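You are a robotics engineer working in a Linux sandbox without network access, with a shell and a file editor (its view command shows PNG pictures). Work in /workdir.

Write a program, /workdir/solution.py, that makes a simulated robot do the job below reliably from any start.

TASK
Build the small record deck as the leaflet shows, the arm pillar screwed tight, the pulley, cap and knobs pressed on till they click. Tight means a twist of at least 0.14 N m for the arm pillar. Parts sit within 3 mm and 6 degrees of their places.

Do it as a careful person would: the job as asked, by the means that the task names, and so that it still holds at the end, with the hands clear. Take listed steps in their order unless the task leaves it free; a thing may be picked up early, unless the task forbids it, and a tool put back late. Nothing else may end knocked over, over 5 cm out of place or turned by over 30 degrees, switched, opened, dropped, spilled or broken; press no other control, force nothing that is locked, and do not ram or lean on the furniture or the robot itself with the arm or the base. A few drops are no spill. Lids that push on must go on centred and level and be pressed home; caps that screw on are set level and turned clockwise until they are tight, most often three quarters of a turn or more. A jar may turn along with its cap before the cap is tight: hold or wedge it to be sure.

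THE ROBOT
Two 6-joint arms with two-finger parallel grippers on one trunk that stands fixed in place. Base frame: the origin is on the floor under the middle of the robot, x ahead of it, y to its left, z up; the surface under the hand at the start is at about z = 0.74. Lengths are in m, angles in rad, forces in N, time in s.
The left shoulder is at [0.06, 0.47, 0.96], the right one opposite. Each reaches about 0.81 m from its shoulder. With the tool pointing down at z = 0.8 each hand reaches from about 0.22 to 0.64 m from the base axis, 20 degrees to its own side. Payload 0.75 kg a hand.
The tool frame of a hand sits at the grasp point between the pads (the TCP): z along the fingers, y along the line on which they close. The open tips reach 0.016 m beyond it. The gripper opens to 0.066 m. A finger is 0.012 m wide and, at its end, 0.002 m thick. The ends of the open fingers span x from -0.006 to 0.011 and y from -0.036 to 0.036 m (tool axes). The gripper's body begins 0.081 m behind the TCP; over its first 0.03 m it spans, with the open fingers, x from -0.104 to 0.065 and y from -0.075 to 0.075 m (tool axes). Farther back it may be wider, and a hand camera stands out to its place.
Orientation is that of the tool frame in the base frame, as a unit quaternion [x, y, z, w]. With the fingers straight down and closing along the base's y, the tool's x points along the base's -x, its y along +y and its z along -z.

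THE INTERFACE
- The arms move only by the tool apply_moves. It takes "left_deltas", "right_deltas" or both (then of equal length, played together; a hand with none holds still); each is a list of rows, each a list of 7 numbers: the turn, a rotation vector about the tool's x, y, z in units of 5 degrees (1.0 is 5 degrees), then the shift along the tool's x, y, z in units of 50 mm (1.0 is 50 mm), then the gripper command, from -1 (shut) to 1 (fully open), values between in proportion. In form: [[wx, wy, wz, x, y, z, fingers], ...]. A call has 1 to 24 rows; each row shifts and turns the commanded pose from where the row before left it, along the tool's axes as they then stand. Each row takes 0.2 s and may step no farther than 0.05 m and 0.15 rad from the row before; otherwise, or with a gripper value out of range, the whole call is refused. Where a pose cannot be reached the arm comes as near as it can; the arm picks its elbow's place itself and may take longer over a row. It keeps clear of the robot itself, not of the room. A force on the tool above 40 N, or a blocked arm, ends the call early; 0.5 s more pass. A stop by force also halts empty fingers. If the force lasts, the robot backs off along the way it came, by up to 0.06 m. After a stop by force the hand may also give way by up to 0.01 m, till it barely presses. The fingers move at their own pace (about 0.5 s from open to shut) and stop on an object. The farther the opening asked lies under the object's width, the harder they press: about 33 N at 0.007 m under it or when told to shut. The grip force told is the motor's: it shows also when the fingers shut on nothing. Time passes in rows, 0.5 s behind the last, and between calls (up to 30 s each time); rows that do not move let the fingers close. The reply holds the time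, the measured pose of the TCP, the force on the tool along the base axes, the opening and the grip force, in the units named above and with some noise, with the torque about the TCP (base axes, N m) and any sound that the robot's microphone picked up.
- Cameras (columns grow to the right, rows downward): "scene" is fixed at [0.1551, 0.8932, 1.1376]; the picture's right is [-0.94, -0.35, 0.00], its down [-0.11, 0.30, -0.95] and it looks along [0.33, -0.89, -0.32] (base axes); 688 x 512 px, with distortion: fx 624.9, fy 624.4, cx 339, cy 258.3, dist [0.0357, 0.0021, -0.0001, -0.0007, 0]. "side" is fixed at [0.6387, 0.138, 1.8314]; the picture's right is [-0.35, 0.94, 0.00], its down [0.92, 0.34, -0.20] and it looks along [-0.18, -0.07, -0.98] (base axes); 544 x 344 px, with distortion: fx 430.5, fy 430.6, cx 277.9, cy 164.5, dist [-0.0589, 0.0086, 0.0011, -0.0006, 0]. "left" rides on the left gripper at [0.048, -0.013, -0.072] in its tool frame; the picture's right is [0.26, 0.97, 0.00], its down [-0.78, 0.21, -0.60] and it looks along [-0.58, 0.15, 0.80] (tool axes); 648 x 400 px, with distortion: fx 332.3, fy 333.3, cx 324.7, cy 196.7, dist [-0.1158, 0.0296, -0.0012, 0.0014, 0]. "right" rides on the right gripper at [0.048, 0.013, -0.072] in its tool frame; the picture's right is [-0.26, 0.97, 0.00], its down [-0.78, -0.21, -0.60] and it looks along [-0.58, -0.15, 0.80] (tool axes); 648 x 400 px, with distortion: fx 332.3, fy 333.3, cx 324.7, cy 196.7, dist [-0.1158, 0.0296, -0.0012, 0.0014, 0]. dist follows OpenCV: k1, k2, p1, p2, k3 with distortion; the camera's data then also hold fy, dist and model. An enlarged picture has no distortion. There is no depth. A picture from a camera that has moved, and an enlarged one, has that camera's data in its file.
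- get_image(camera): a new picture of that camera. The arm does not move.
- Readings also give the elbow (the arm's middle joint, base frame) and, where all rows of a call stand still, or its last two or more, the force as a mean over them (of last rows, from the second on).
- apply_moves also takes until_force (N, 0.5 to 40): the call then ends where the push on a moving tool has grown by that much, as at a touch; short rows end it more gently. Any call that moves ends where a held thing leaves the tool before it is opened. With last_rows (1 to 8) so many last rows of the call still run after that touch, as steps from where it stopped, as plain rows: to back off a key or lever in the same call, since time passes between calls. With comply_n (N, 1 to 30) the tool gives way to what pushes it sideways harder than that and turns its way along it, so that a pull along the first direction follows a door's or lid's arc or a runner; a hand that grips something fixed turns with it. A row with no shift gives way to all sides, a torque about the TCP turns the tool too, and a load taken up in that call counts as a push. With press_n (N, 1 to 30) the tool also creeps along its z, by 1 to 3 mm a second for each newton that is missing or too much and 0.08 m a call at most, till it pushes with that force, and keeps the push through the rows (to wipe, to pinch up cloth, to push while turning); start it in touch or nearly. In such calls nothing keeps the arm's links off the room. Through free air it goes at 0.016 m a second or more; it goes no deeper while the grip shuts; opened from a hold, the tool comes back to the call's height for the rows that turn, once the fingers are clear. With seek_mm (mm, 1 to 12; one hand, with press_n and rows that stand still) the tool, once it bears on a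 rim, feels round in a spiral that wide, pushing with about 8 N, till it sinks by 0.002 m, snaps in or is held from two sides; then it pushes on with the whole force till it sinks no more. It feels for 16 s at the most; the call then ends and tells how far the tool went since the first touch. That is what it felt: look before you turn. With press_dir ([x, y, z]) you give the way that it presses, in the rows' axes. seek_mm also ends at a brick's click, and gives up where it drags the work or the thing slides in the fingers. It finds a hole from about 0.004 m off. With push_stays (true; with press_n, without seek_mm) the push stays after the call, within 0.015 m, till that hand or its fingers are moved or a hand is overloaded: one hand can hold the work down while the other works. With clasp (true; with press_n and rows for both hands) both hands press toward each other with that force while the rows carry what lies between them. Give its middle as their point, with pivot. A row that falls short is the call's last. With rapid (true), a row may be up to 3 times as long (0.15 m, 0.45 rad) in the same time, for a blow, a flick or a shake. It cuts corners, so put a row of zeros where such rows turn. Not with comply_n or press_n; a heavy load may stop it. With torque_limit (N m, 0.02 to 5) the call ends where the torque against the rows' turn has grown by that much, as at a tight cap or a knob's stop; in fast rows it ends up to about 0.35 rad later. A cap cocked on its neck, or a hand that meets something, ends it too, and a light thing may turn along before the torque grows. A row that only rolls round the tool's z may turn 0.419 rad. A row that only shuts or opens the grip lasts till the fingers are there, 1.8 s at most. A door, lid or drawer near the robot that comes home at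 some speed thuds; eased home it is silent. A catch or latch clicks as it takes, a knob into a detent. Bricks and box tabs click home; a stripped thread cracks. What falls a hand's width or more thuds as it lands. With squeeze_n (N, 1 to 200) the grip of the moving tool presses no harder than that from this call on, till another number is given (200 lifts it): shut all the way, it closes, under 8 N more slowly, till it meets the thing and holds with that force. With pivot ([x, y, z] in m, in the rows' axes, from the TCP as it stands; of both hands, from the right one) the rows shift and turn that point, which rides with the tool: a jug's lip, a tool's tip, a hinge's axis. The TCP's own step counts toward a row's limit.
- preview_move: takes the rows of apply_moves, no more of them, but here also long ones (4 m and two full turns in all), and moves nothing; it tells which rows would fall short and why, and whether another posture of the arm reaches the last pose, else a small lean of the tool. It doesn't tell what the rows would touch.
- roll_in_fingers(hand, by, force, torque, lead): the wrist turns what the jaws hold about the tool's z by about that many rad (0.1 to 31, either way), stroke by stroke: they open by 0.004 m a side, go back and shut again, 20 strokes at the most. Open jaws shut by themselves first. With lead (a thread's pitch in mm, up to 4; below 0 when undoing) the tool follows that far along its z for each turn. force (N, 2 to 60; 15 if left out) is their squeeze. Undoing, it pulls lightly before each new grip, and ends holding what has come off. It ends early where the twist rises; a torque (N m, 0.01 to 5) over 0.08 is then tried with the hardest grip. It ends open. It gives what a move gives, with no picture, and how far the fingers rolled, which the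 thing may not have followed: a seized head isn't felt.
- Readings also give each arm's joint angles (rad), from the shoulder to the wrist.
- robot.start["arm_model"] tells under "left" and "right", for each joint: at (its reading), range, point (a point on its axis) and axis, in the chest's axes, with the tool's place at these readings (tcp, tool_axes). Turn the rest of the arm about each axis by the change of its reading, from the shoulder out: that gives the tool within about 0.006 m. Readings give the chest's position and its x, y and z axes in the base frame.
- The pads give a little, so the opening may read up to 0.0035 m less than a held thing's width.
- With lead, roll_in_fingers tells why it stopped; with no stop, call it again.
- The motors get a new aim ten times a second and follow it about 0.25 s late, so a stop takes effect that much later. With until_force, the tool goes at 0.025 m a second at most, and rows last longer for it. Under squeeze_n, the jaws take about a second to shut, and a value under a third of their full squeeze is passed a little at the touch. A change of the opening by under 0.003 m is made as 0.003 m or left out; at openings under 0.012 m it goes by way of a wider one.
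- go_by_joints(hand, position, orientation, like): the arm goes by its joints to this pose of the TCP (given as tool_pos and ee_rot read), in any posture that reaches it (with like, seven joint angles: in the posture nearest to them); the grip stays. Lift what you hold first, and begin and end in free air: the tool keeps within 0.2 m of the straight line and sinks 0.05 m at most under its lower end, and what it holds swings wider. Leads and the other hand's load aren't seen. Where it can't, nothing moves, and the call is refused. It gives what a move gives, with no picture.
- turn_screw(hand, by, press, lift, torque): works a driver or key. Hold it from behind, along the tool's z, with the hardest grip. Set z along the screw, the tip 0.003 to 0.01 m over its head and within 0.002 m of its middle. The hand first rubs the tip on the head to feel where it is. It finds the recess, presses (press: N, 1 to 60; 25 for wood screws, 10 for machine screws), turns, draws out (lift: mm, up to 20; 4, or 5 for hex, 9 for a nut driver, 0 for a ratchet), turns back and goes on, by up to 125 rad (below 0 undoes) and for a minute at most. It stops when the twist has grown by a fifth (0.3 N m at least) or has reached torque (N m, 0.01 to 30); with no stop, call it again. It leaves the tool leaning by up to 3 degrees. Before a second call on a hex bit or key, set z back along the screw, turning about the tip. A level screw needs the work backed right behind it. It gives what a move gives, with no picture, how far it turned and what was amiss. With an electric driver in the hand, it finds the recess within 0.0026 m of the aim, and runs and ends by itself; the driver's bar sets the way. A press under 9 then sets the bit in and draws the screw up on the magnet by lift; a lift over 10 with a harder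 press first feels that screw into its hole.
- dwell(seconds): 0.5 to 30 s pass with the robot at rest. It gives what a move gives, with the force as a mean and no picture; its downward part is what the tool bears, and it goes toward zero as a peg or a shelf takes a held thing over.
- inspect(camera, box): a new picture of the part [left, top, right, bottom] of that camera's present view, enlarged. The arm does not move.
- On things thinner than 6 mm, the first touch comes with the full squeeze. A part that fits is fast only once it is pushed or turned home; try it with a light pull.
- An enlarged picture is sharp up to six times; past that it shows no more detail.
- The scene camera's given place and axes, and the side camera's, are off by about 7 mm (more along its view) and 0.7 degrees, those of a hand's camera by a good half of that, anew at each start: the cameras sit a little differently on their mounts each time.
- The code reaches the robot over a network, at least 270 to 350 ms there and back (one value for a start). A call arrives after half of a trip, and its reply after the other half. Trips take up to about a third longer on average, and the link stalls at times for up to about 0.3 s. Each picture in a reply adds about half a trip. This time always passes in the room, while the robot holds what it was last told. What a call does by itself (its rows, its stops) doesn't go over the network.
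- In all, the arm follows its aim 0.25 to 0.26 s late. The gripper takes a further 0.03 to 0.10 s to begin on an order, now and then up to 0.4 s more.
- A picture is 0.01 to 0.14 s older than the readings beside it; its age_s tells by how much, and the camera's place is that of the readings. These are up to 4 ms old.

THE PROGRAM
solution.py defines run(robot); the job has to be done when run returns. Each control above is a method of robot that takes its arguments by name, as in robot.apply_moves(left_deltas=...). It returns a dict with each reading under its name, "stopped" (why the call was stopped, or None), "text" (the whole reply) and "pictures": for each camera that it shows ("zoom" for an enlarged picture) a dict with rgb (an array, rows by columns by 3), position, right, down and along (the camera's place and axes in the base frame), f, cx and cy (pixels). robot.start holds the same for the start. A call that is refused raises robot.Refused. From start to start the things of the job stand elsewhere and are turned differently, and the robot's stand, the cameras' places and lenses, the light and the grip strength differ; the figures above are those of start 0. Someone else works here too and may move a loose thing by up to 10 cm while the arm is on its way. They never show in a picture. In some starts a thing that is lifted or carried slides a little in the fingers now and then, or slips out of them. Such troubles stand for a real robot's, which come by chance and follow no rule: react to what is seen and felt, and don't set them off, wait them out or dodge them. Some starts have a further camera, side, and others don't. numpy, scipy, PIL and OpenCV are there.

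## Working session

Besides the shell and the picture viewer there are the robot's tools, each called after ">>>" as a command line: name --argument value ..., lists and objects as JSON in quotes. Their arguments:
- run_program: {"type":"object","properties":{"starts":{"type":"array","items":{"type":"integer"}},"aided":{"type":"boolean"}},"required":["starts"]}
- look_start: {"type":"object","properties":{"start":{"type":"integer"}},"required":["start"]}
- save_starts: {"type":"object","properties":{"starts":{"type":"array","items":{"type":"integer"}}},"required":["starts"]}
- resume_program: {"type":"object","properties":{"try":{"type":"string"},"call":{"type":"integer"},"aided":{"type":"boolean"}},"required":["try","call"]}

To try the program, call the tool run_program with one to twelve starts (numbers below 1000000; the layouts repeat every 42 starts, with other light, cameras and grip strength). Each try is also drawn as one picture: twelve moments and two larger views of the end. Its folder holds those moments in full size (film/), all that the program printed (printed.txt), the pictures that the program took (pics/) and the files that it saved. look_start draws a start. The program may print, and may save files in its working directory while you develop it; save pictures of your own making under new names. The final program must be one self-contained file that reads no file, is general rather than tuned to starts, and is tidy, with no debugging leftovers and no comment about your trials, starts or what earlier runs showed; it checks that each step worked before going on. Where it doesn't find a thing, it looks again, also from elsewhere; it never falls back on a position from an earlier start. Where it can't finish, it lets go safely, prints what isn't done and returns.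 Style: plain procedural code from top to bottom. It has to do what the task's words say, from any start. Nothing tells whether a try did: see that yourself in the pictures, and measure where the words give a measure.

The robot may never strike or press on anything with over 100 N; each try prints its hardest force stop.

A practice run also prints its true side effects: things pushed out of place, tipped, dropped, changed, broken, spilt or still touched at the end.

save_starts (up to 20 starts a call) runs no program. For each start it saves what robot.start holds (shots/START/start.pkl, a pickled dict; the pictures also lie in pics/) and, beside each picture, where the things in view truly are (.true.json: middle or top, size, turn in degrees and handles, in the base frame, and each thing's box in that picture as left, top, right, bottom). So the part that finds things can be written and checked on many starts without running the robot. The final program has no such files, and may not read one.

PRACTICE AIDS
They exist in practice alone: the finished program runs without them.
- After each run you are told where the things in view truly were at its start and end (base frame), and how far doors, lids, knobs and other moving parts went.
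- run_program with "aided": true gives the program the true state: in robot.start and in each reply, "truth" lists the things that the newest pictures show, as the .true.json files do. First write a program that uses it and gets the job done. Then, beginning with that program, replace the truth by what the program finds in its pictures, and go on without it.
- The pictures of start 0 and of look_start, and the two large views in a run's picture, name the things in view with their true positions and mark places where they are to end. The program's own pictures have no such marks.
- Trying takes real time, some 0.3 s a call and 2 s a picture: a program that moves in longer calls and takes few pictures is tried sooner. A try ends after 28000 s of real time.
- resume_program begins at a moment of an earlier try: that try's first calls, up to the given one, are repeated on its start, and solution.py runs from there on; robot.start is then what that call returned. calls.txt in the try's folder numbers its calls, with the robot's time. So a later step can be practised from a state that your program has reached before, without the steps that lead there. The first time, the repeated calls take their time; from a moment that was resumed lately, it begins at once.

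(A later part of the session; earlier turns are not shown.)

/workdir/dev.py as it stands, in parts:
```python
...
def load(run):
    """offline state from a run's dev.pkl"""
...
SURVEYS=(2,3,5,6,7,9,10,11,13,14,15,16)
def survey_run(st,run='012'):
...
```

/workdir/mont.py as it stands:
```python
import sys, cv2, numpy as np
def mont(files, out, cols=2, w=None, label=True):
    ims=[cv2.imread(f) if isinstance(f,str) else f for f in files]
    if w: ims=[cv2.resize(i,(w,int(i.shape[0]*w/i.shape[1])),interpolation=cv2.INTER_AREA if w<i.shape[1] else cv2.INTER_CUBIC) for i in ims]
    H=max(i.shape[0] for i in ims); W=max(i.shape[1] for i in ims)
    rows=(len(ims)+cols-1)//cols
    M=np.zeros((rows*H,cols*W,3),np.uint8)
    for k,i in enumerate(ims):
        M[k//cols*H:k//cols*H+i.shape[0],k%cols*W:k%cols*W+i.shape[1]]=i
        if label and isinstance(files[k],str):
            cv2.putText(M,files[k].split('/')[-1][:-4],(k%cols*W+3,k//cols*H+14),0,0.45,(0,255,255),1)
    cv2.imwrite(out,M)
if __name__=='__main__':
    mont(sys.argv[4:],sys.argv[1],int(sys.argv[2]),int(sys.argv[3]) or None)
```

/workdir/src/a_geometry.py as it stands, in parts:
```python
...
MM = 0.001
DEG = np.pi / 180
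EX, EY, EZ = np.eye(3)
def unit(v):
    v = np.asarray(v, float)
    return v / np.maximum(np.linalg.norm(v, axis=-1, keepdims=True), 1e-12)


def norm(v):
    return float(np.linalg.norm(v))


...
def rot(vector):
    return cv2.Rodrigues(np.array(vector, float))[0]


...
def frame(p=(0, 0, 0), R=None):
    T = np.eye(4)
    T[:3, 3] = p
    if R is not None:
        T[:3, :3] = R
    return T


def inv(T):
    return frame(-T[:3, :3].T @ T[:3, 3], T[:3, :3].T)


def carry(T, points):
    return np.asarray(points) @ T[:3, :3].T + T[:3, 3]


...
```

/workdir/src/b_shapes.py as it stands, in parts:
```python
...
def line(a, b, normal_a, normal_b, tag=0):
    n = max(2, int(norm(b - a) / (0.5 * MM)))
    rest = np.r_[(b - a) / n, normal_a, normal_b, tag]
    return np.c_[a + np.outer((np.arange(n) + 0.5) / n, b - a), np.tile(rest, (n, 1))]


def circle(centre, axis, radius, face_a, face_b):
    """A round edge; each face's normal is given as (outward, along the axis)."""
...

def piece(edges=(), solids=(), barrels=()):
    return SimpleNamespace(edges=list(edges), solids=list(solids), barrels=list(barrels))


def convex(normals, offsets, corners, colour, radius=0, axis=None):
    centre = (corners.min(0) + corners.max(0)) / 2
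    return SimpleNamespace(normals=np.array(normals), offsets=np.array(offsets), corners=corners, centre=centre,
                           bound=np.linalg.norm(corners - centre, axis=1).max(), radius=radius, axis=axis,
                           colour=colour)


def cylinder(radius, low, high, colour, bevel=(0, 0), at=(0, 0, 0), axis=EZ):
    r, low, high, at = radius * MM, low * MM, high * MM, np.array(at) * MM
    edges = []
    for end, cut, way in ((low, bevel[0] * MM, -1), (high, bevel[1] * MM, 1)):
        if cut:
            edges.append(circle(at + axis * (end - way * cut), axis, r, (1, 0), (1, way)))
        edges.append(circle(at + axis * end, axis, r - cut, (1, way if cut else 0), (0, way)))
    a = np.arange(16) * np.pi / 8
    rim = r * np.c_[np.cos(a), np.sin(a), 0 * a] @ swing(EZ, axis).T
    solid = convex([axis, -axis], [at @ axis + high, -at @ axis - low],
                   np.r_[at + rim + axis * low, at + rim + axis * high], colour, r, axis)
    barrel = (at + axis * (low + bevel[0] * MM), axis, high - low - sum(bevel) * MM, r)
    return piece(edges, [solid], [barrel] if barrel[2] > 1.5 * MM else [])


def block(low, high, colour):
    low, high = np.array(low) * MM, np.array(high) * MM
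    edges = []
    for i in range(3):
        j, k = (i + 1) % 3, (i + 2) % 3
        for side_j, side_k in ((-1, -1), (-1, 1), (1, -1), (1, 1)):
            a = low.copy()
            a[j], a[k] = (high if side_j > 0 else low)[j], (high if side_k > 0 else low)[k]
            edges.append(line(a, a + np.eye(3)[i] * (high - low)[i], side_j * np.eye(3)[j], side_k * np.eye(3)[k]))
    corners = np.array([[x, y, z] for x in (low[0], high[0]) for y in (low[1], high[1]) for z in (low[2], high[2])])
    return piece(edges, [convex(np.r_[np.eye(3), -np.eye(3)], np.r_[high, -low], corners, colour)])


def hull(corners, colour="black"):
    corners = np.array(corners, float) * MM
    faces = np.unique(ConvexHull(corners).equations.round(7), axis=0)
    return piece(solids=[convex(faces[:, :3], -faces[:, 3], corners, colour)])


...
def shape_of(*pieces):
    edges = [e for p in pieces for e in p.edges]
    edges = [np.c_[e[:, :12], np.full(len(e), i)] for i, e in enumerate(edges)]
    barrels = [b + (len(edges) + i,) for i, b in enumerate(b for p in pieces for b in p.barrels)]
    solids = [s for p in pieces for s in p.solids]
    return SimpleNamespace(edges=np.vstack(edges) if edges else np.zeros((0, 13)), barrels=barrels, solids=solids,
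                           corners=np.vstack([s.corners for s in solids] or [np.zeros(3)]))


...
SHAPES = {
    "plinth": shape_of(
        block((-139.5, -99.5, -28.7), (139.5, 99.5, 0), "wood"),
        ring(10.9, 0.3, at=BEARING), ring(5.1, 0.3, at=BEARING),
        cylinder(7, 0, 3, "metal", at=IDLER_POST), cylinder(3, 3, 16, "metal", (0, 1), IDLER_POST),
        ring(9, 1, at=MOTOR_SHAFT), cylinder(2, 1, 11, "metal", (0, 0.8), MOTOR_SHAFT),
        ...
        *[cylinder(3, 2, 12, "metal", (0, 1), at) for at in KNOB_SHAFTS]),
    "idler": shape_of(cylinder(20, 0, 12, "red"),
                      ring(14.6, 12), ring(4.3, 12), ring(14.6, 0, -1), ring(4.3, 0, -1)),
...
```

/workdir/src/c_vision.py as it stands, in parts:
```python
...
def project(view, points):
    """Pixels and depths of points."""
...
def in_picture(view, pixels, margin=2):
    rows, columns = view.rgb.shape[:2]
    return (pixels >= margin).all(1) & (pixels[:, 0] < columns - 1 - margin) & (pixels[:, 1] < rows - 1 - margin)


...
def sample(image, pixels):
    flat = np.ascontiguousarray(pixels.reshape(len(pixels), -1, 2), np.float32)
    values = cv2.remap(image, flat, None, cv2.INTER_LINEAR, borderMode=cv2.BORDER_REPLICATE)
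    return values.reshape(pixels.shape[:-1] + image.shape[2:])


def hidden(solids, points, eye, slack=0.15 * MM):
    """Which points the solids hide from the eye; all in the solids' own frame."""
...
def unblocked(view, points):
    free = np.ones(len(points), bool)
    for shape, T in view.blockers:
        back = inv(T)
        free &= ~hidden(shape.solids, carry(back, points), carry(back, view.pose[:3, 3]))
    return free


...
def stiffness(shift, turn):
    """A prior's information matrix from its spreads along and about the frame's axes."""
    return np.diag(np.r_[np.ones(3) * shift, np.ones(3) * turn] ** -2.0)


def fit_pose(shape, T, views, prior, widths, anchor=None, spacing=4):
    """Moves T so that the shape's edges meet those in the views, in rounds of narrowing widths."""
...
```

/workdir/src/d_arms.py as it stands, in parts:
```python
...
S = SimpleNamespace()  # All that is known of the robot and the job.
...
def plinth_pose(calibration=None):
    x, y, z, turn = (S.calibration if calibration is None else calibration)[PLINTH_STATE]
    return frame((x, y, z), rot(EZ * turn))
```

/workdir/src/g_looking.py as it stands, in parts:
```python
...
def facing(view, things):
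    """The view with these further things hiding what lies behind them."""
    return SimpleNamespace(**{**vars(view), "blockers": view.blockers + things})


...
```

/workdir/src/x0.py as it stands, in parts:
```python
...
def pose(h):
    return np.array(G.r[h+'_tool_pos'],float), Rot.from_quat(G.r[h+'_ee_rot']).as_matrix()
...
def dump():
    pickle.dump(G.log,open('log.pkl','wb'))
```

View /workdir/tmp/a.png

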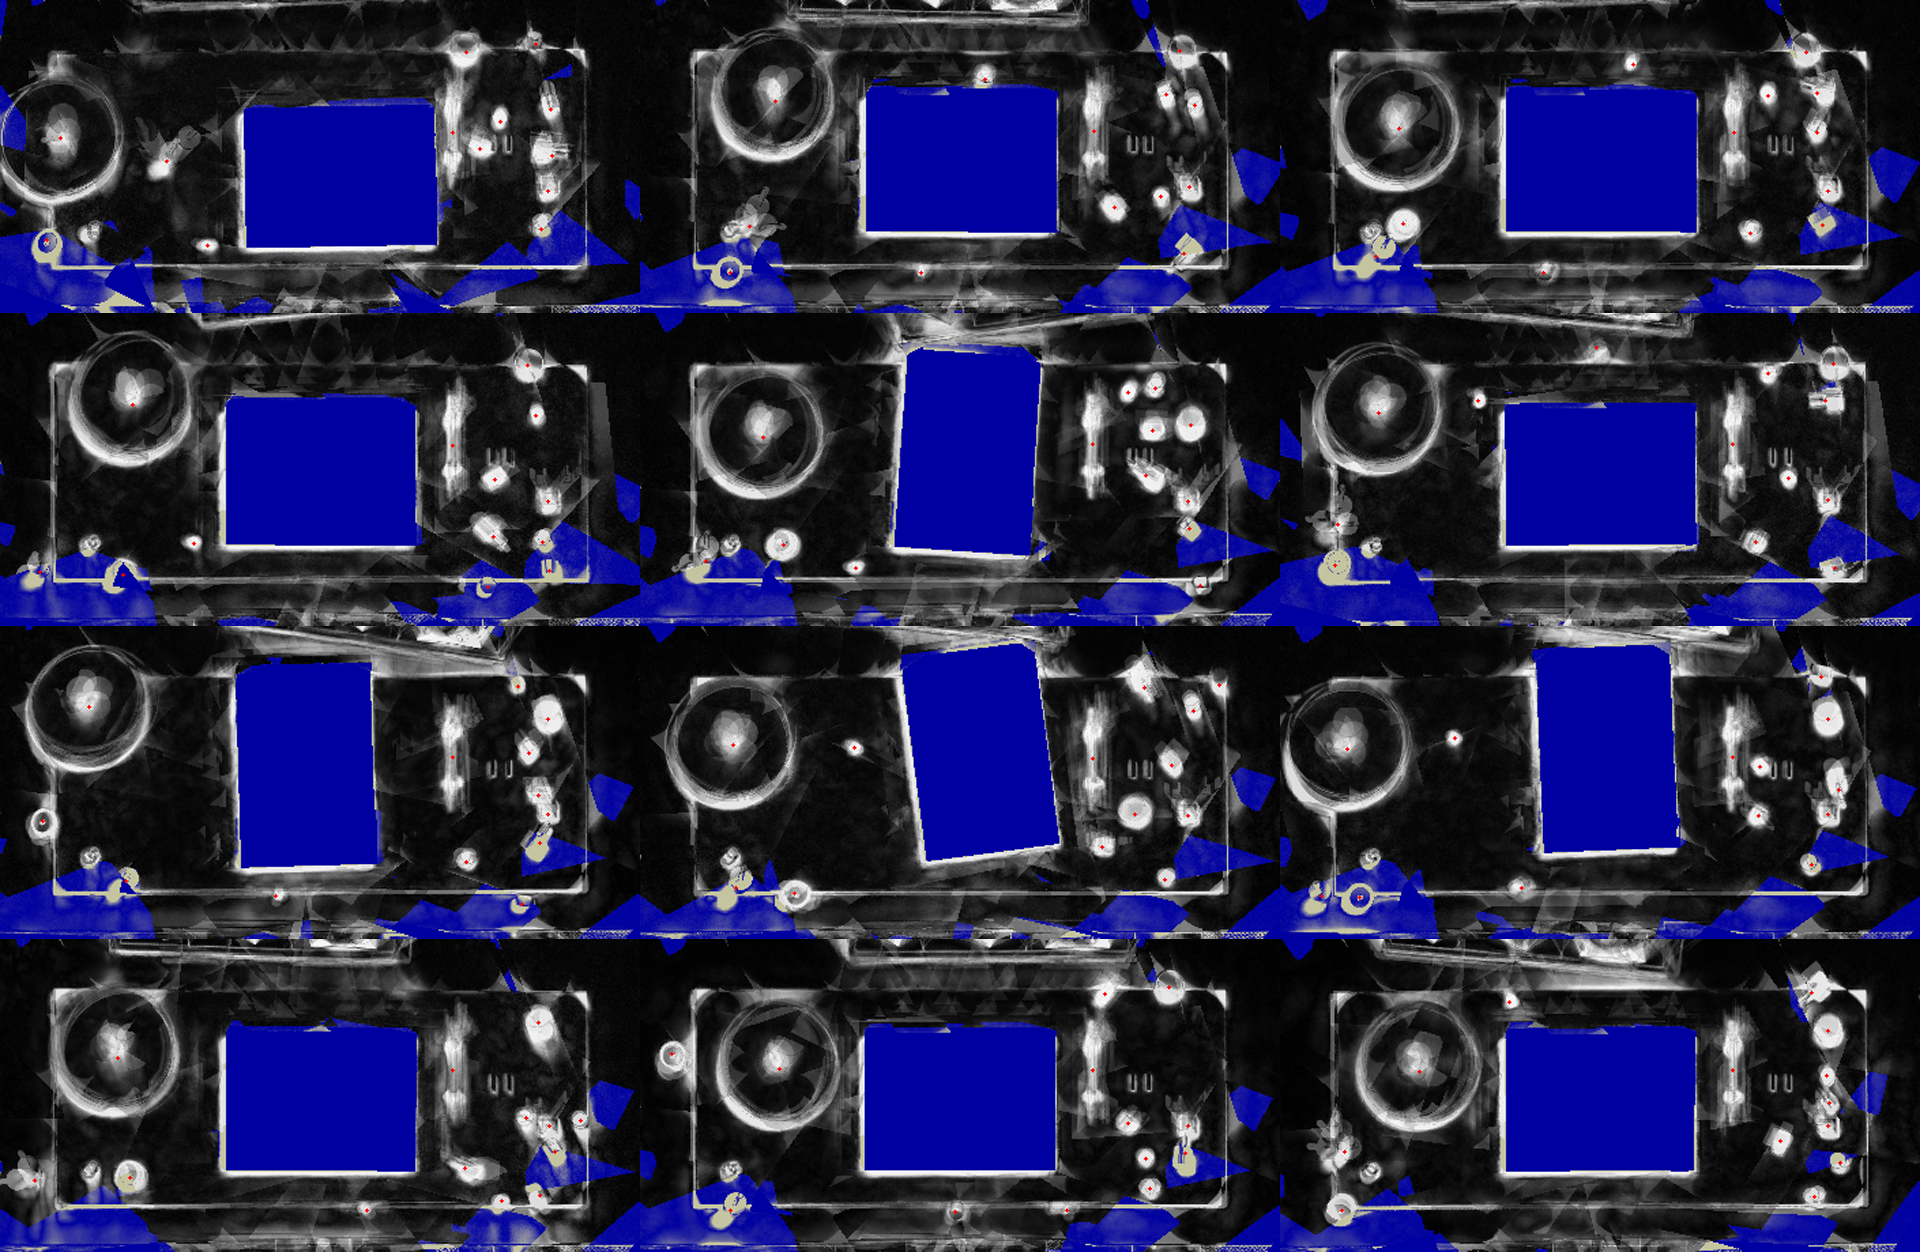

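```bash
cd /workdir && python3 - <<'E'
s=open('src/b_shapes.py').read()
s=s.replace('''def piece(edges=(), solids=(), barrels=()):
    return SimpleNamespace(edges=list(edges), solids=list(solids), barrels=list(barrels))


def convex(normals, offsets, corners, colour, radius=0, axis=None):''','''def piece(edges=(), solids=(), barrels=(), patches=()):
    return SimpleNamespace(edges=list(edges), solids=list(solids), barrels=list(barrels), patches=list(patches))


def convex(normals, offsets, corners, radius=0, axis=None):''')
s=s.replace('''radius=radius, axis=axis,
                           colour=colour)''','''radius=radius, axis=axis)''')
s=s.replace('def cylinder(radius, low, high, colour, bevel=(0, 0), at=(0, 0, 0), axis=EZ):','def cylinder(radius, low, high, colour, bevel=(0, 0), at=(0, 0, 0), axis=EZ, middle=None):')
s=s.replace('''                   np.r_[at + rim + axis * low, at + rim + axis * high], colour, r, axis)
''','''                   np.r_[at + rim + axis * low, at + rim + axis * high], r, axis)
    patches = [(at + out + axis * height, out / r, colour) for out in rim
               for height in np.arange(low + 3 * MM, high - 2.5 * MM, max(4 * MM, (high - low) / 6))]
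    for share, shade in ((1 - 3 * MM / r, colour), (0.5, middle or colour))[:(radius > 5.5) + (radius > 12)]:
        patches += [(at + out * share + axis * end, axis * way, shade) for out in rim for end, way in ((low, -1), (high, 1))]
''')
s=s.replace("[barrel] if barrel[2] > 1.5 * MM else [])","[barrel] if barrel[2] > 1.5 * MM else [], patches)")
s=s.replace('''    return piece(edges, [convex(np.r_[np.eye(3), -np.eye(3)], np.r_[high, -low], corners, colour)])''','''    middle, normals = (low + high) / 2, np.r_[np.eye(3), -np.eye(3)]
    patches = [(middle + (corner - middle) * (0.45 + 0.55 * np.abs(normal)), normal, colour)
               for normal in normals for corner in corners if (corner - middle) @ normal > 0]
    return piece(edges, [convex(normals, np.r_[high, -low], corners)], patches=patches)''')
s=s.replace('def hull(corners, colour="black"):','def hull(corners):').replace('corners, colour)])','corners)])')
s=s.replace('''    return SimpleNamespace(edges=np.vstack(edges) if edges else np.zeros((0, 13)), barrels=barrels, solids=solids,
''','''    patches = [np.array(column) for column in zip(*[patch for p in pieces for patch in p.patches])]
    return SimpleNamespace(edges=np.vstack(edges) if edges else np.zeros((0, 13)), barrels=barrels, solids=solids,
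                           patches=patches,
''')
s=s.replace('cylinder(20, 0, 12, "red"),','cylinder(20, 0, 12, "red", middle="metal"),')
open('src/b_shapes.py','w').write(s)
E
cat > exp/d2.py <<'E'
from dev import *
# ground-truth poses by fitting from the truth
GT={}
def orient(t):
    n=t['name']; R0=t['T'][:3,:3]
    if t['tilt']==0: return [R0]
    return [rot(EZ*a)@rot(EX*t['tilt']*DEG) for a in np.arange(0,360,15)*DEG]
for st in SURVEYS:
    views,truth,e,off=survey_run(st); out=[]; GT[st]=[]
    for t in truth:
        sh=SHAPES[t['name']]; mid=(sh.corners.min(0)+sh.corners.max(0))/2
        vs=[facing(v,[(SHAPES['plinth'],plinth_pose())]) for v in views]
        vs=[v for v in vs if in_picture(v,project(v,t['centre'])[0],10)[0] and unblocked(v,t['centre'][None])[0] and norm(v.pose[:3,3]-t['centre'])<0.42]
        vs=sorted(vs,key=lambda v:norm(v.pose[:3,3]-t['centre']))[:4]
        if not vs: out.append((t['name'],0)); GT[st].append(None); continue
        fits=[fit_pose(sh,frame(t['centre']-R@mid,R),vs,stiffness(0.003,0.02 if t['tilt']==0 else 0.1),np.array([3,2,1.3,0.8,0.5])*MM) for R in orient(t)]
        f=max(fits,key=lambda f:f.score); GT[st].append(f.pose); out.append((t['name'][:4],round(f.score,2),round(norm(carry(f.pose,mid)-t['centre'])*1000)))
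    print(st,*['%s %s'%(o[0],' '.join(map(str,o[1:])))+' |' for o in out])
pickle.dump(GT,open('tmp/gt.pkl','wb'))
E
./py exp/d2.py
cat > exp/d3.py <<'E'
from dev import *
GT=pickle.load(open('tmp/gt.pkl','rb')); D={}
for st in SURVEYS:
    views,truth,e,off=survey_run(st); refs=[]
    for v in views:
        v=facing(v,[(SHAPES['plinth'],plinth_pose())])
        xs,ys=np.meshgrid(np.arange(-380,381,10),np.arange(-150,151,10)); P=carry(S.board,np.c_[xs.ravel(),ys.ravel(),0*xs.ravel()]*MM)
        px,dp=project(v,P); ok=in_picture(v,px)&(dp>0.02); ok[ok]=unblocked(v,P[ok])
        if ok.sum()<30: continue
        ref=np.median(sample(v.levels[0],px[ok]),axis=0); refs.append(ref)
        def add(k,c): D.setdefault(k,[]).append(np.c_[np.log((c+12)/(ref+12)),np.full(len(c),st)])
        add(('board','green','up'),sample(v.levels[0],px[ok])[::20])
        P=carry(S.board,np.array([(x,y,-10) for x in (-420,420) for y in range(-180,180,20)]+[(x,-185,-10) for x in range(-400,400,30)])*MM); px,dp=project(v,P); ok=in_picture(v,px)&(dp>0.02); ok[ok]=unblocked(v,P[ok])
        if ok.any(): add(('table','white','up'),sample(v.levels[0],px[ok]))
        P=carry(plinth_pose(),np.array([(x,y,0) for x in (-120,-40,30,90) for y in (-60,-30,80)])*MM); px,dp=project(v,P); ok=in_picture(v,px)&(dp>0.02); ok[ok]=unblocked(v,P[ok])
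        if ok.any(): add(('plinth','wood','up'),sample(v.levels[0],px[ok]))
        for t,T in zip(truth,GT[st]):
            if T is None or norm(v.pose[:3,3]-t['centre'])>0.36: continue
            sh=SHAPES[t['name']]; p,n,c=sh.patches; eye=carry(inv(T),v.pose[:3,3]); px,dp=project(v,carry(T,p))
            ok=((unit(eye-p)*n).sum(1)>0.4)&in_picture(v,px)&(dp>0.02)&~hidden(sh.solids,p,eye)&unblocked(v,carry(T,p)); up=(n@T[:3,:3].T)[:,2]>0.6
            for col in set(c):
                for u in (0,1):
                    m=ok&(c==col)&(up==u)
                    if m.any(): add((t['name'],col,'up' if u else 'side'),sample(v.levels[0],px[m]))
    print(st,np.median(refs,axis=0),np.std(refs,axis=0))
ims=[]
for k in sorted(D,key=lambda k:(k[1],k[0])):
    x=np.vstack(D[k]); im=np.full((200,400,3),255,np.uint8); a,b,l=x[:,0]-x[:,1],x[:,2]-x[:,1],x[:,:3].mean(1)
    for o in (60,260): cv2.line(im,(o,0),(o,200),(200,200,200))
    cv2.line(im,(0,60),(200,60),(200,200,200)); cv2.line(im,(200,70),(400,70),(200,200,200))
    for i in np.random.default_rng(0).permutation(len(x))[:700]:
        col=tuple(int(c) for c in cv2.applyColorMap(np.uint8([[SURVEYS.index(x[i,3])*23]]),cv2.COLORMAP_JET)[0,0])
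        cv2.circle(im,(int(60+a[i]*110),int(60-b[i]*110)),1,col,-1); cv2.circle(im,(int(260+a[i]*110),int(70-l[i]*60)),1,col,-1)
    cv2.putText(im,' '.join(k),(2,195),0,.5,(0,0,0)); cv2.rectangle(im,(0,0),(399,199),(0,0,0)); ims.append(im)
mont(ims,'tmp/a.png',5,400); pickle.dump(D,open('tmp/colours.pkl','wb'))
E
./py exp/d3.py
```

```text
2 idle 0.8 5 | spin 0.57 4 | plat 0.62 6 | weig 0.69 5 | rest 0.41 3 | arm 0.65 3 | coun 0.38 1 | head 0.72 4 | pull 0.64 2 | pill 0.51 3 | cap 0.85 4 | knob 0.39 4 | knob 0.47 3 |
3 idle 0.8 3 | spin 0.65 4 | plat 0.72 3 | weig 0.63 3 | rest 0.51 1 | arm 0.43 1 | coun 0.58 2 | head 0.71 2 | pull 0.7 3 | pill 0.74 1 | cap 0.5 1 | knob 0.53 2 | knob 0.71 3 |
5 idle 0.82 2 | spin 0.73 3 | plat 0.74 3 | weig 0.73 4 | rest 0.55 4 | arm 0.48 3 | coun 0.68 4 | head 0.7 4 | pull 0.59 3 | pill 0.47 4 | cap 0.7 3 | knob 0.67 1 | knob 0.58 3 |
6 idler 0 | spin 0.73 2 | plat 0.69 3 | weig 0.54 3 | rest 0.45 2 | arm 0.44 3 | coun 0.72 3 | head 0.53 2 | pull 0.61 1 | pill 0.5 2 | cap 0.62 2 | knob 0.74 3 | knob 0.54 3 |
7 idle 0.62 2 | spin 0.66 2 | plat 0.65 2 | weig 0.64 2 | rest 0.48 2 | arm 0.5 2 | coun 0.74 2 | head 0.58 1 | pull 0.61 3 | pill 0.57 2 | cap 0.58 1 | knob 0.66 2 | knob 0.57 2 |
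9 idle 0.87 1 | spin 0.61 1 | plat 0.64 1 | weig 0.72 2 | rest 0.57 2 | arm 0.57 2 | coun 0.56 1 | head 0.68 2 | pull 0.55 4 | pill 0.72 2 | cap 0.69 2 | knob 0.49 2 | knob 0.59 2 |
10 idle 0.84 4 | spin 0.75 2 | plat 0.78 4 | weig 0.67 4 | rest 0.52 4 | arm 0.55 3 | coun 0.55 3 | head 0.5 4 | pull 0.63 2 | pill 0.35 2 | cap 0.32 2 | knob 0.41 2 | knob 0.52 3 |
11 idle 0.74 2 | spin 0.77 3 | plat 0.72 3 | weig 0.67 3 | rest 0.55 4 | arm 0.55 3 | coun 0.64 3 | head 0.73 4 | pull 0.7 2 | pill 0.72 4 | cap 0.39 2 | knob 0.69 4 | knob 0.72 4 |
13 idle 0.83 1 | spin 0.73 1 | plat 0.67 3 | weig 0.61 2 | rest 0.51 1 | arm 0.54 1 | coun 0.46 1 | head 0.64 2 | pull 0.57 1 | pill 0.64 1 | cap 0.65 2 | knob 0.56 2 | knob 0.49 1 |
14 idle 0.84 3 | spin 0.7 5 | plat 0.66 4 | weig 0.42 2 | rest 0.45 3 | arm 0.46 2 | coun 0.62 3 | head 0.66 3 | pull 0.49 2 | pill 0.5 1 | cap 0.65 3 | knob 0.44 2 | knob 0.49 2 |
15 idle 0.81 3 | spin 0.78 1 | plat 0.7 2 | weig 0.74 1 | rest 0.59 1 | arm 0.61 0 | coun 0.62 1 | head 0.68 1 | pull 0.65 1 | pill 0.68 1 | cap 0.78 1 | knob 0.73 0 | knob 0.66 1 |
16 idle 0.68 2 | spin 0.59 2 | plat 0.6 1 | weig 0.61 3 | rest 0.5 1 | arm 0.46 2 | coun 0.54 2 | head 0.58 2 | pull 0.74 4 | pill 0.57 2 | cap 0.69 3 | knob 0.62 2 | knob 0.65 2 |
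2 [112.464 139.168 127.242] [12.322 13.136 10.933]
3 [120.344 131.147 106.797] [14.314 14.14  13.271]
5 [110.382 122.453 104.715] [13.604 10.813 13.471]
6 [122.435 139.608 118.649] [11.902 11.555 10.617]
7 [128.09  142.738 119.883] [20.217 17.624 16.403]
9 [119.908 137.692 114.624] [28.378 22.975 19.265]
10 [139.146 145.546 115.81 ] [18.995 16.659 15.1  ]
11 [127.126 136.927 118.009] [31.985 22.698 15.762]
13 [122.382 147.508 132.274] [15.156 18.006 16.734]
14 [104.031 117.344 102.739] [15.477 14.006 14.051]
15 [134.19  151.087 125.955] [17.402 17.972 16.815]
16 [137.291 145.406 120.546] [21.744 21.903 20.728]
```

View /workdir/tmp/a.png

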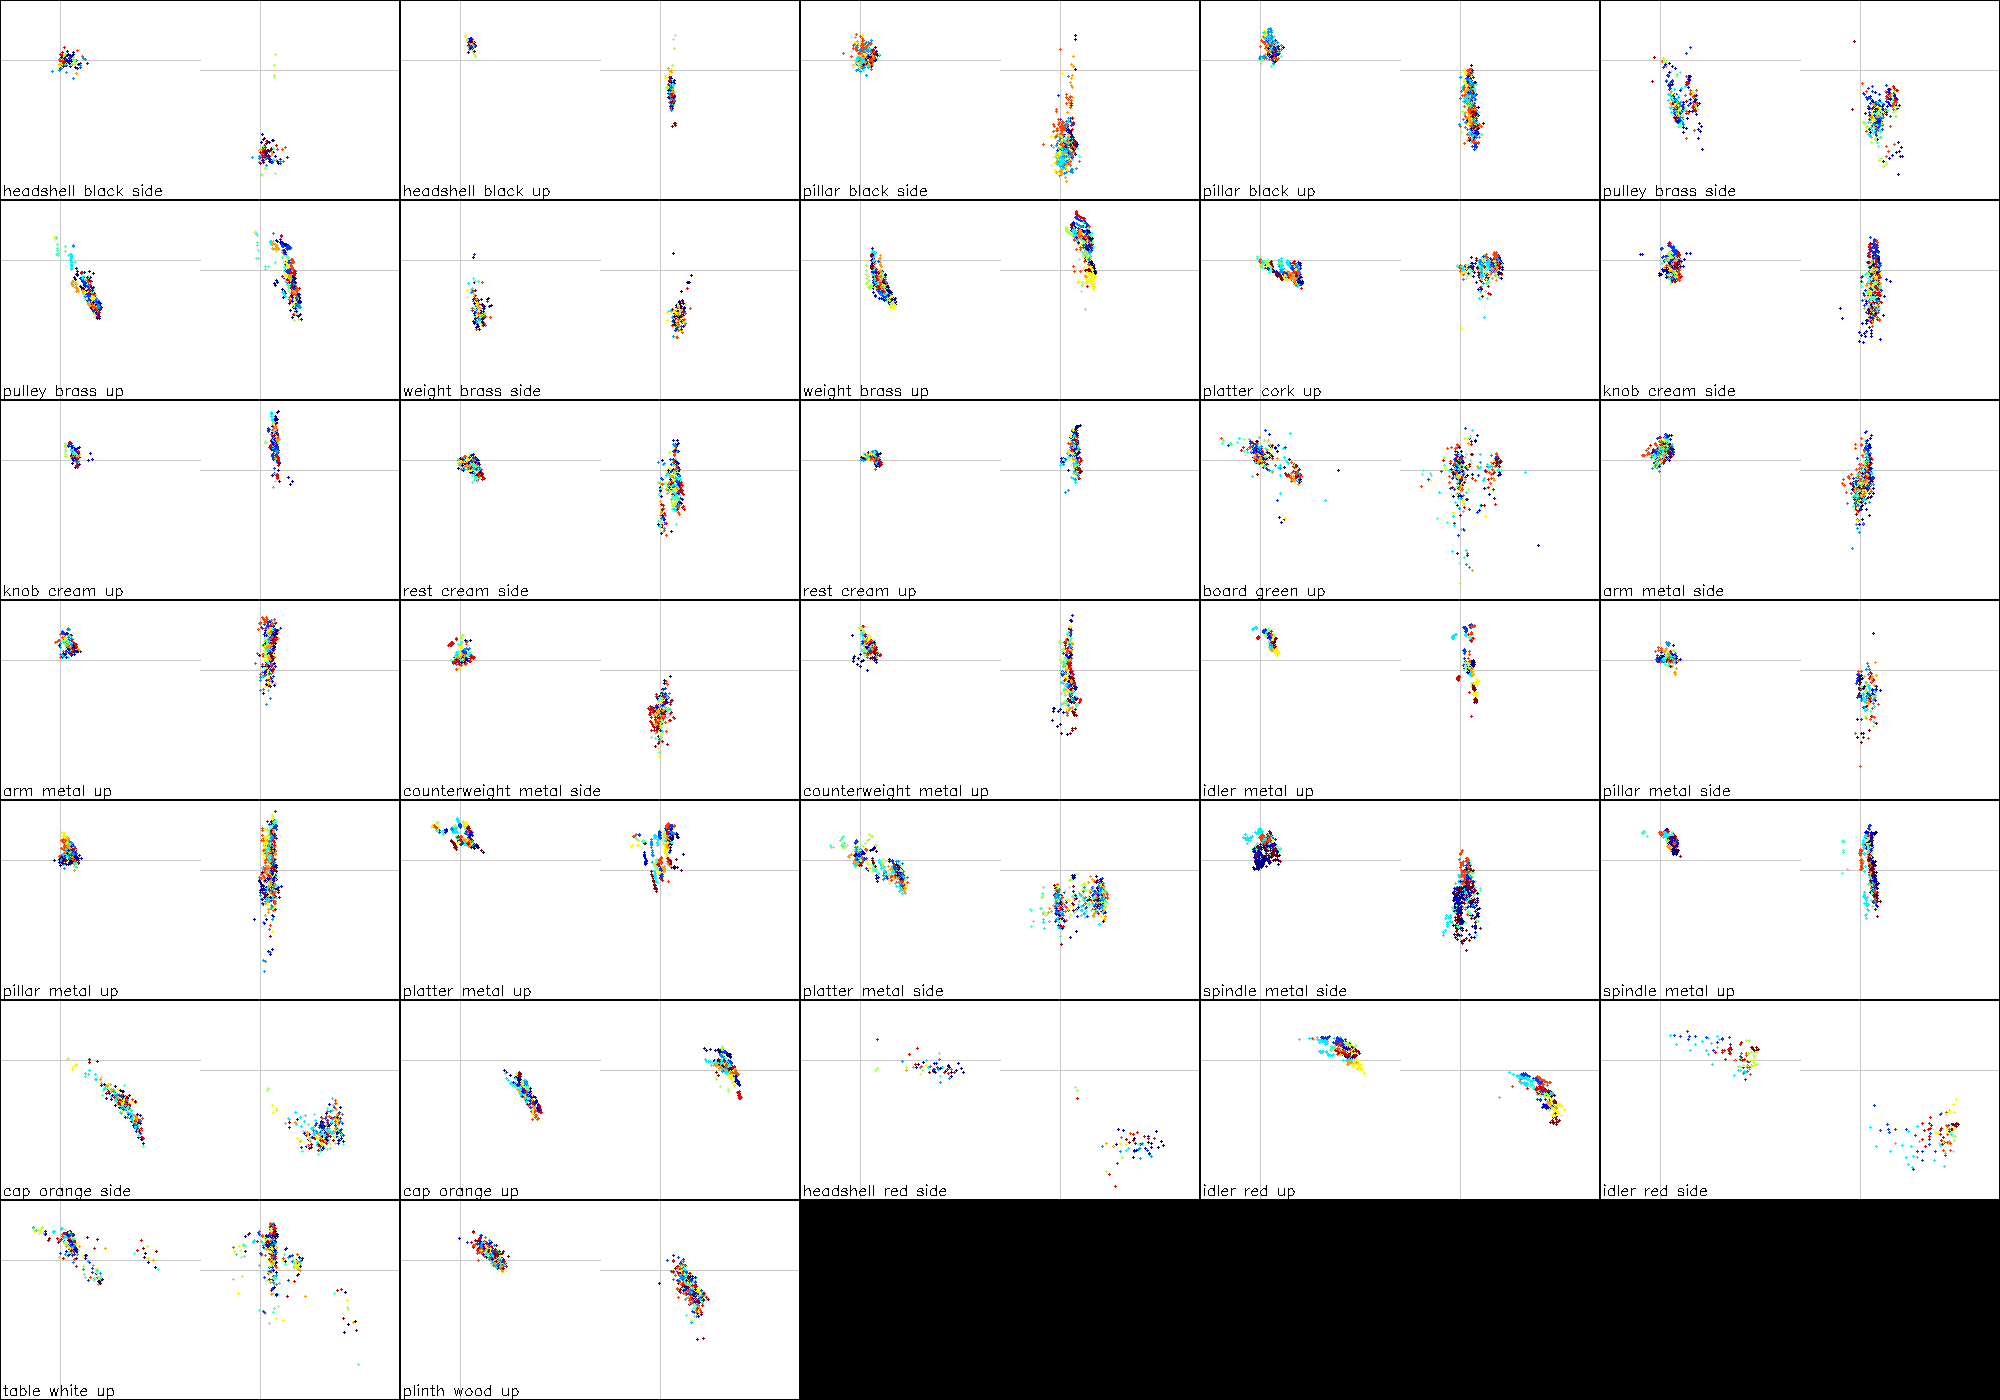

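```bash
cd /workdir; ls; wc -l src/*
```

```text
bundle.py
dev.py
exp
mk
mont.py
pics
py
runs
shots
solution.py
src
start0
tmp
   84 src/a_geometry.py
  163 src/b_shapes.py
  228 src/c_vision.py
  101 src/d_arms.py
   79 src/e_room.py
  181 src/f_motion.py
  247 src/g_looking.py
   35 src/kin0.py
   39 src/x0.py
   33 src/y_dev.py
 1190 total
```

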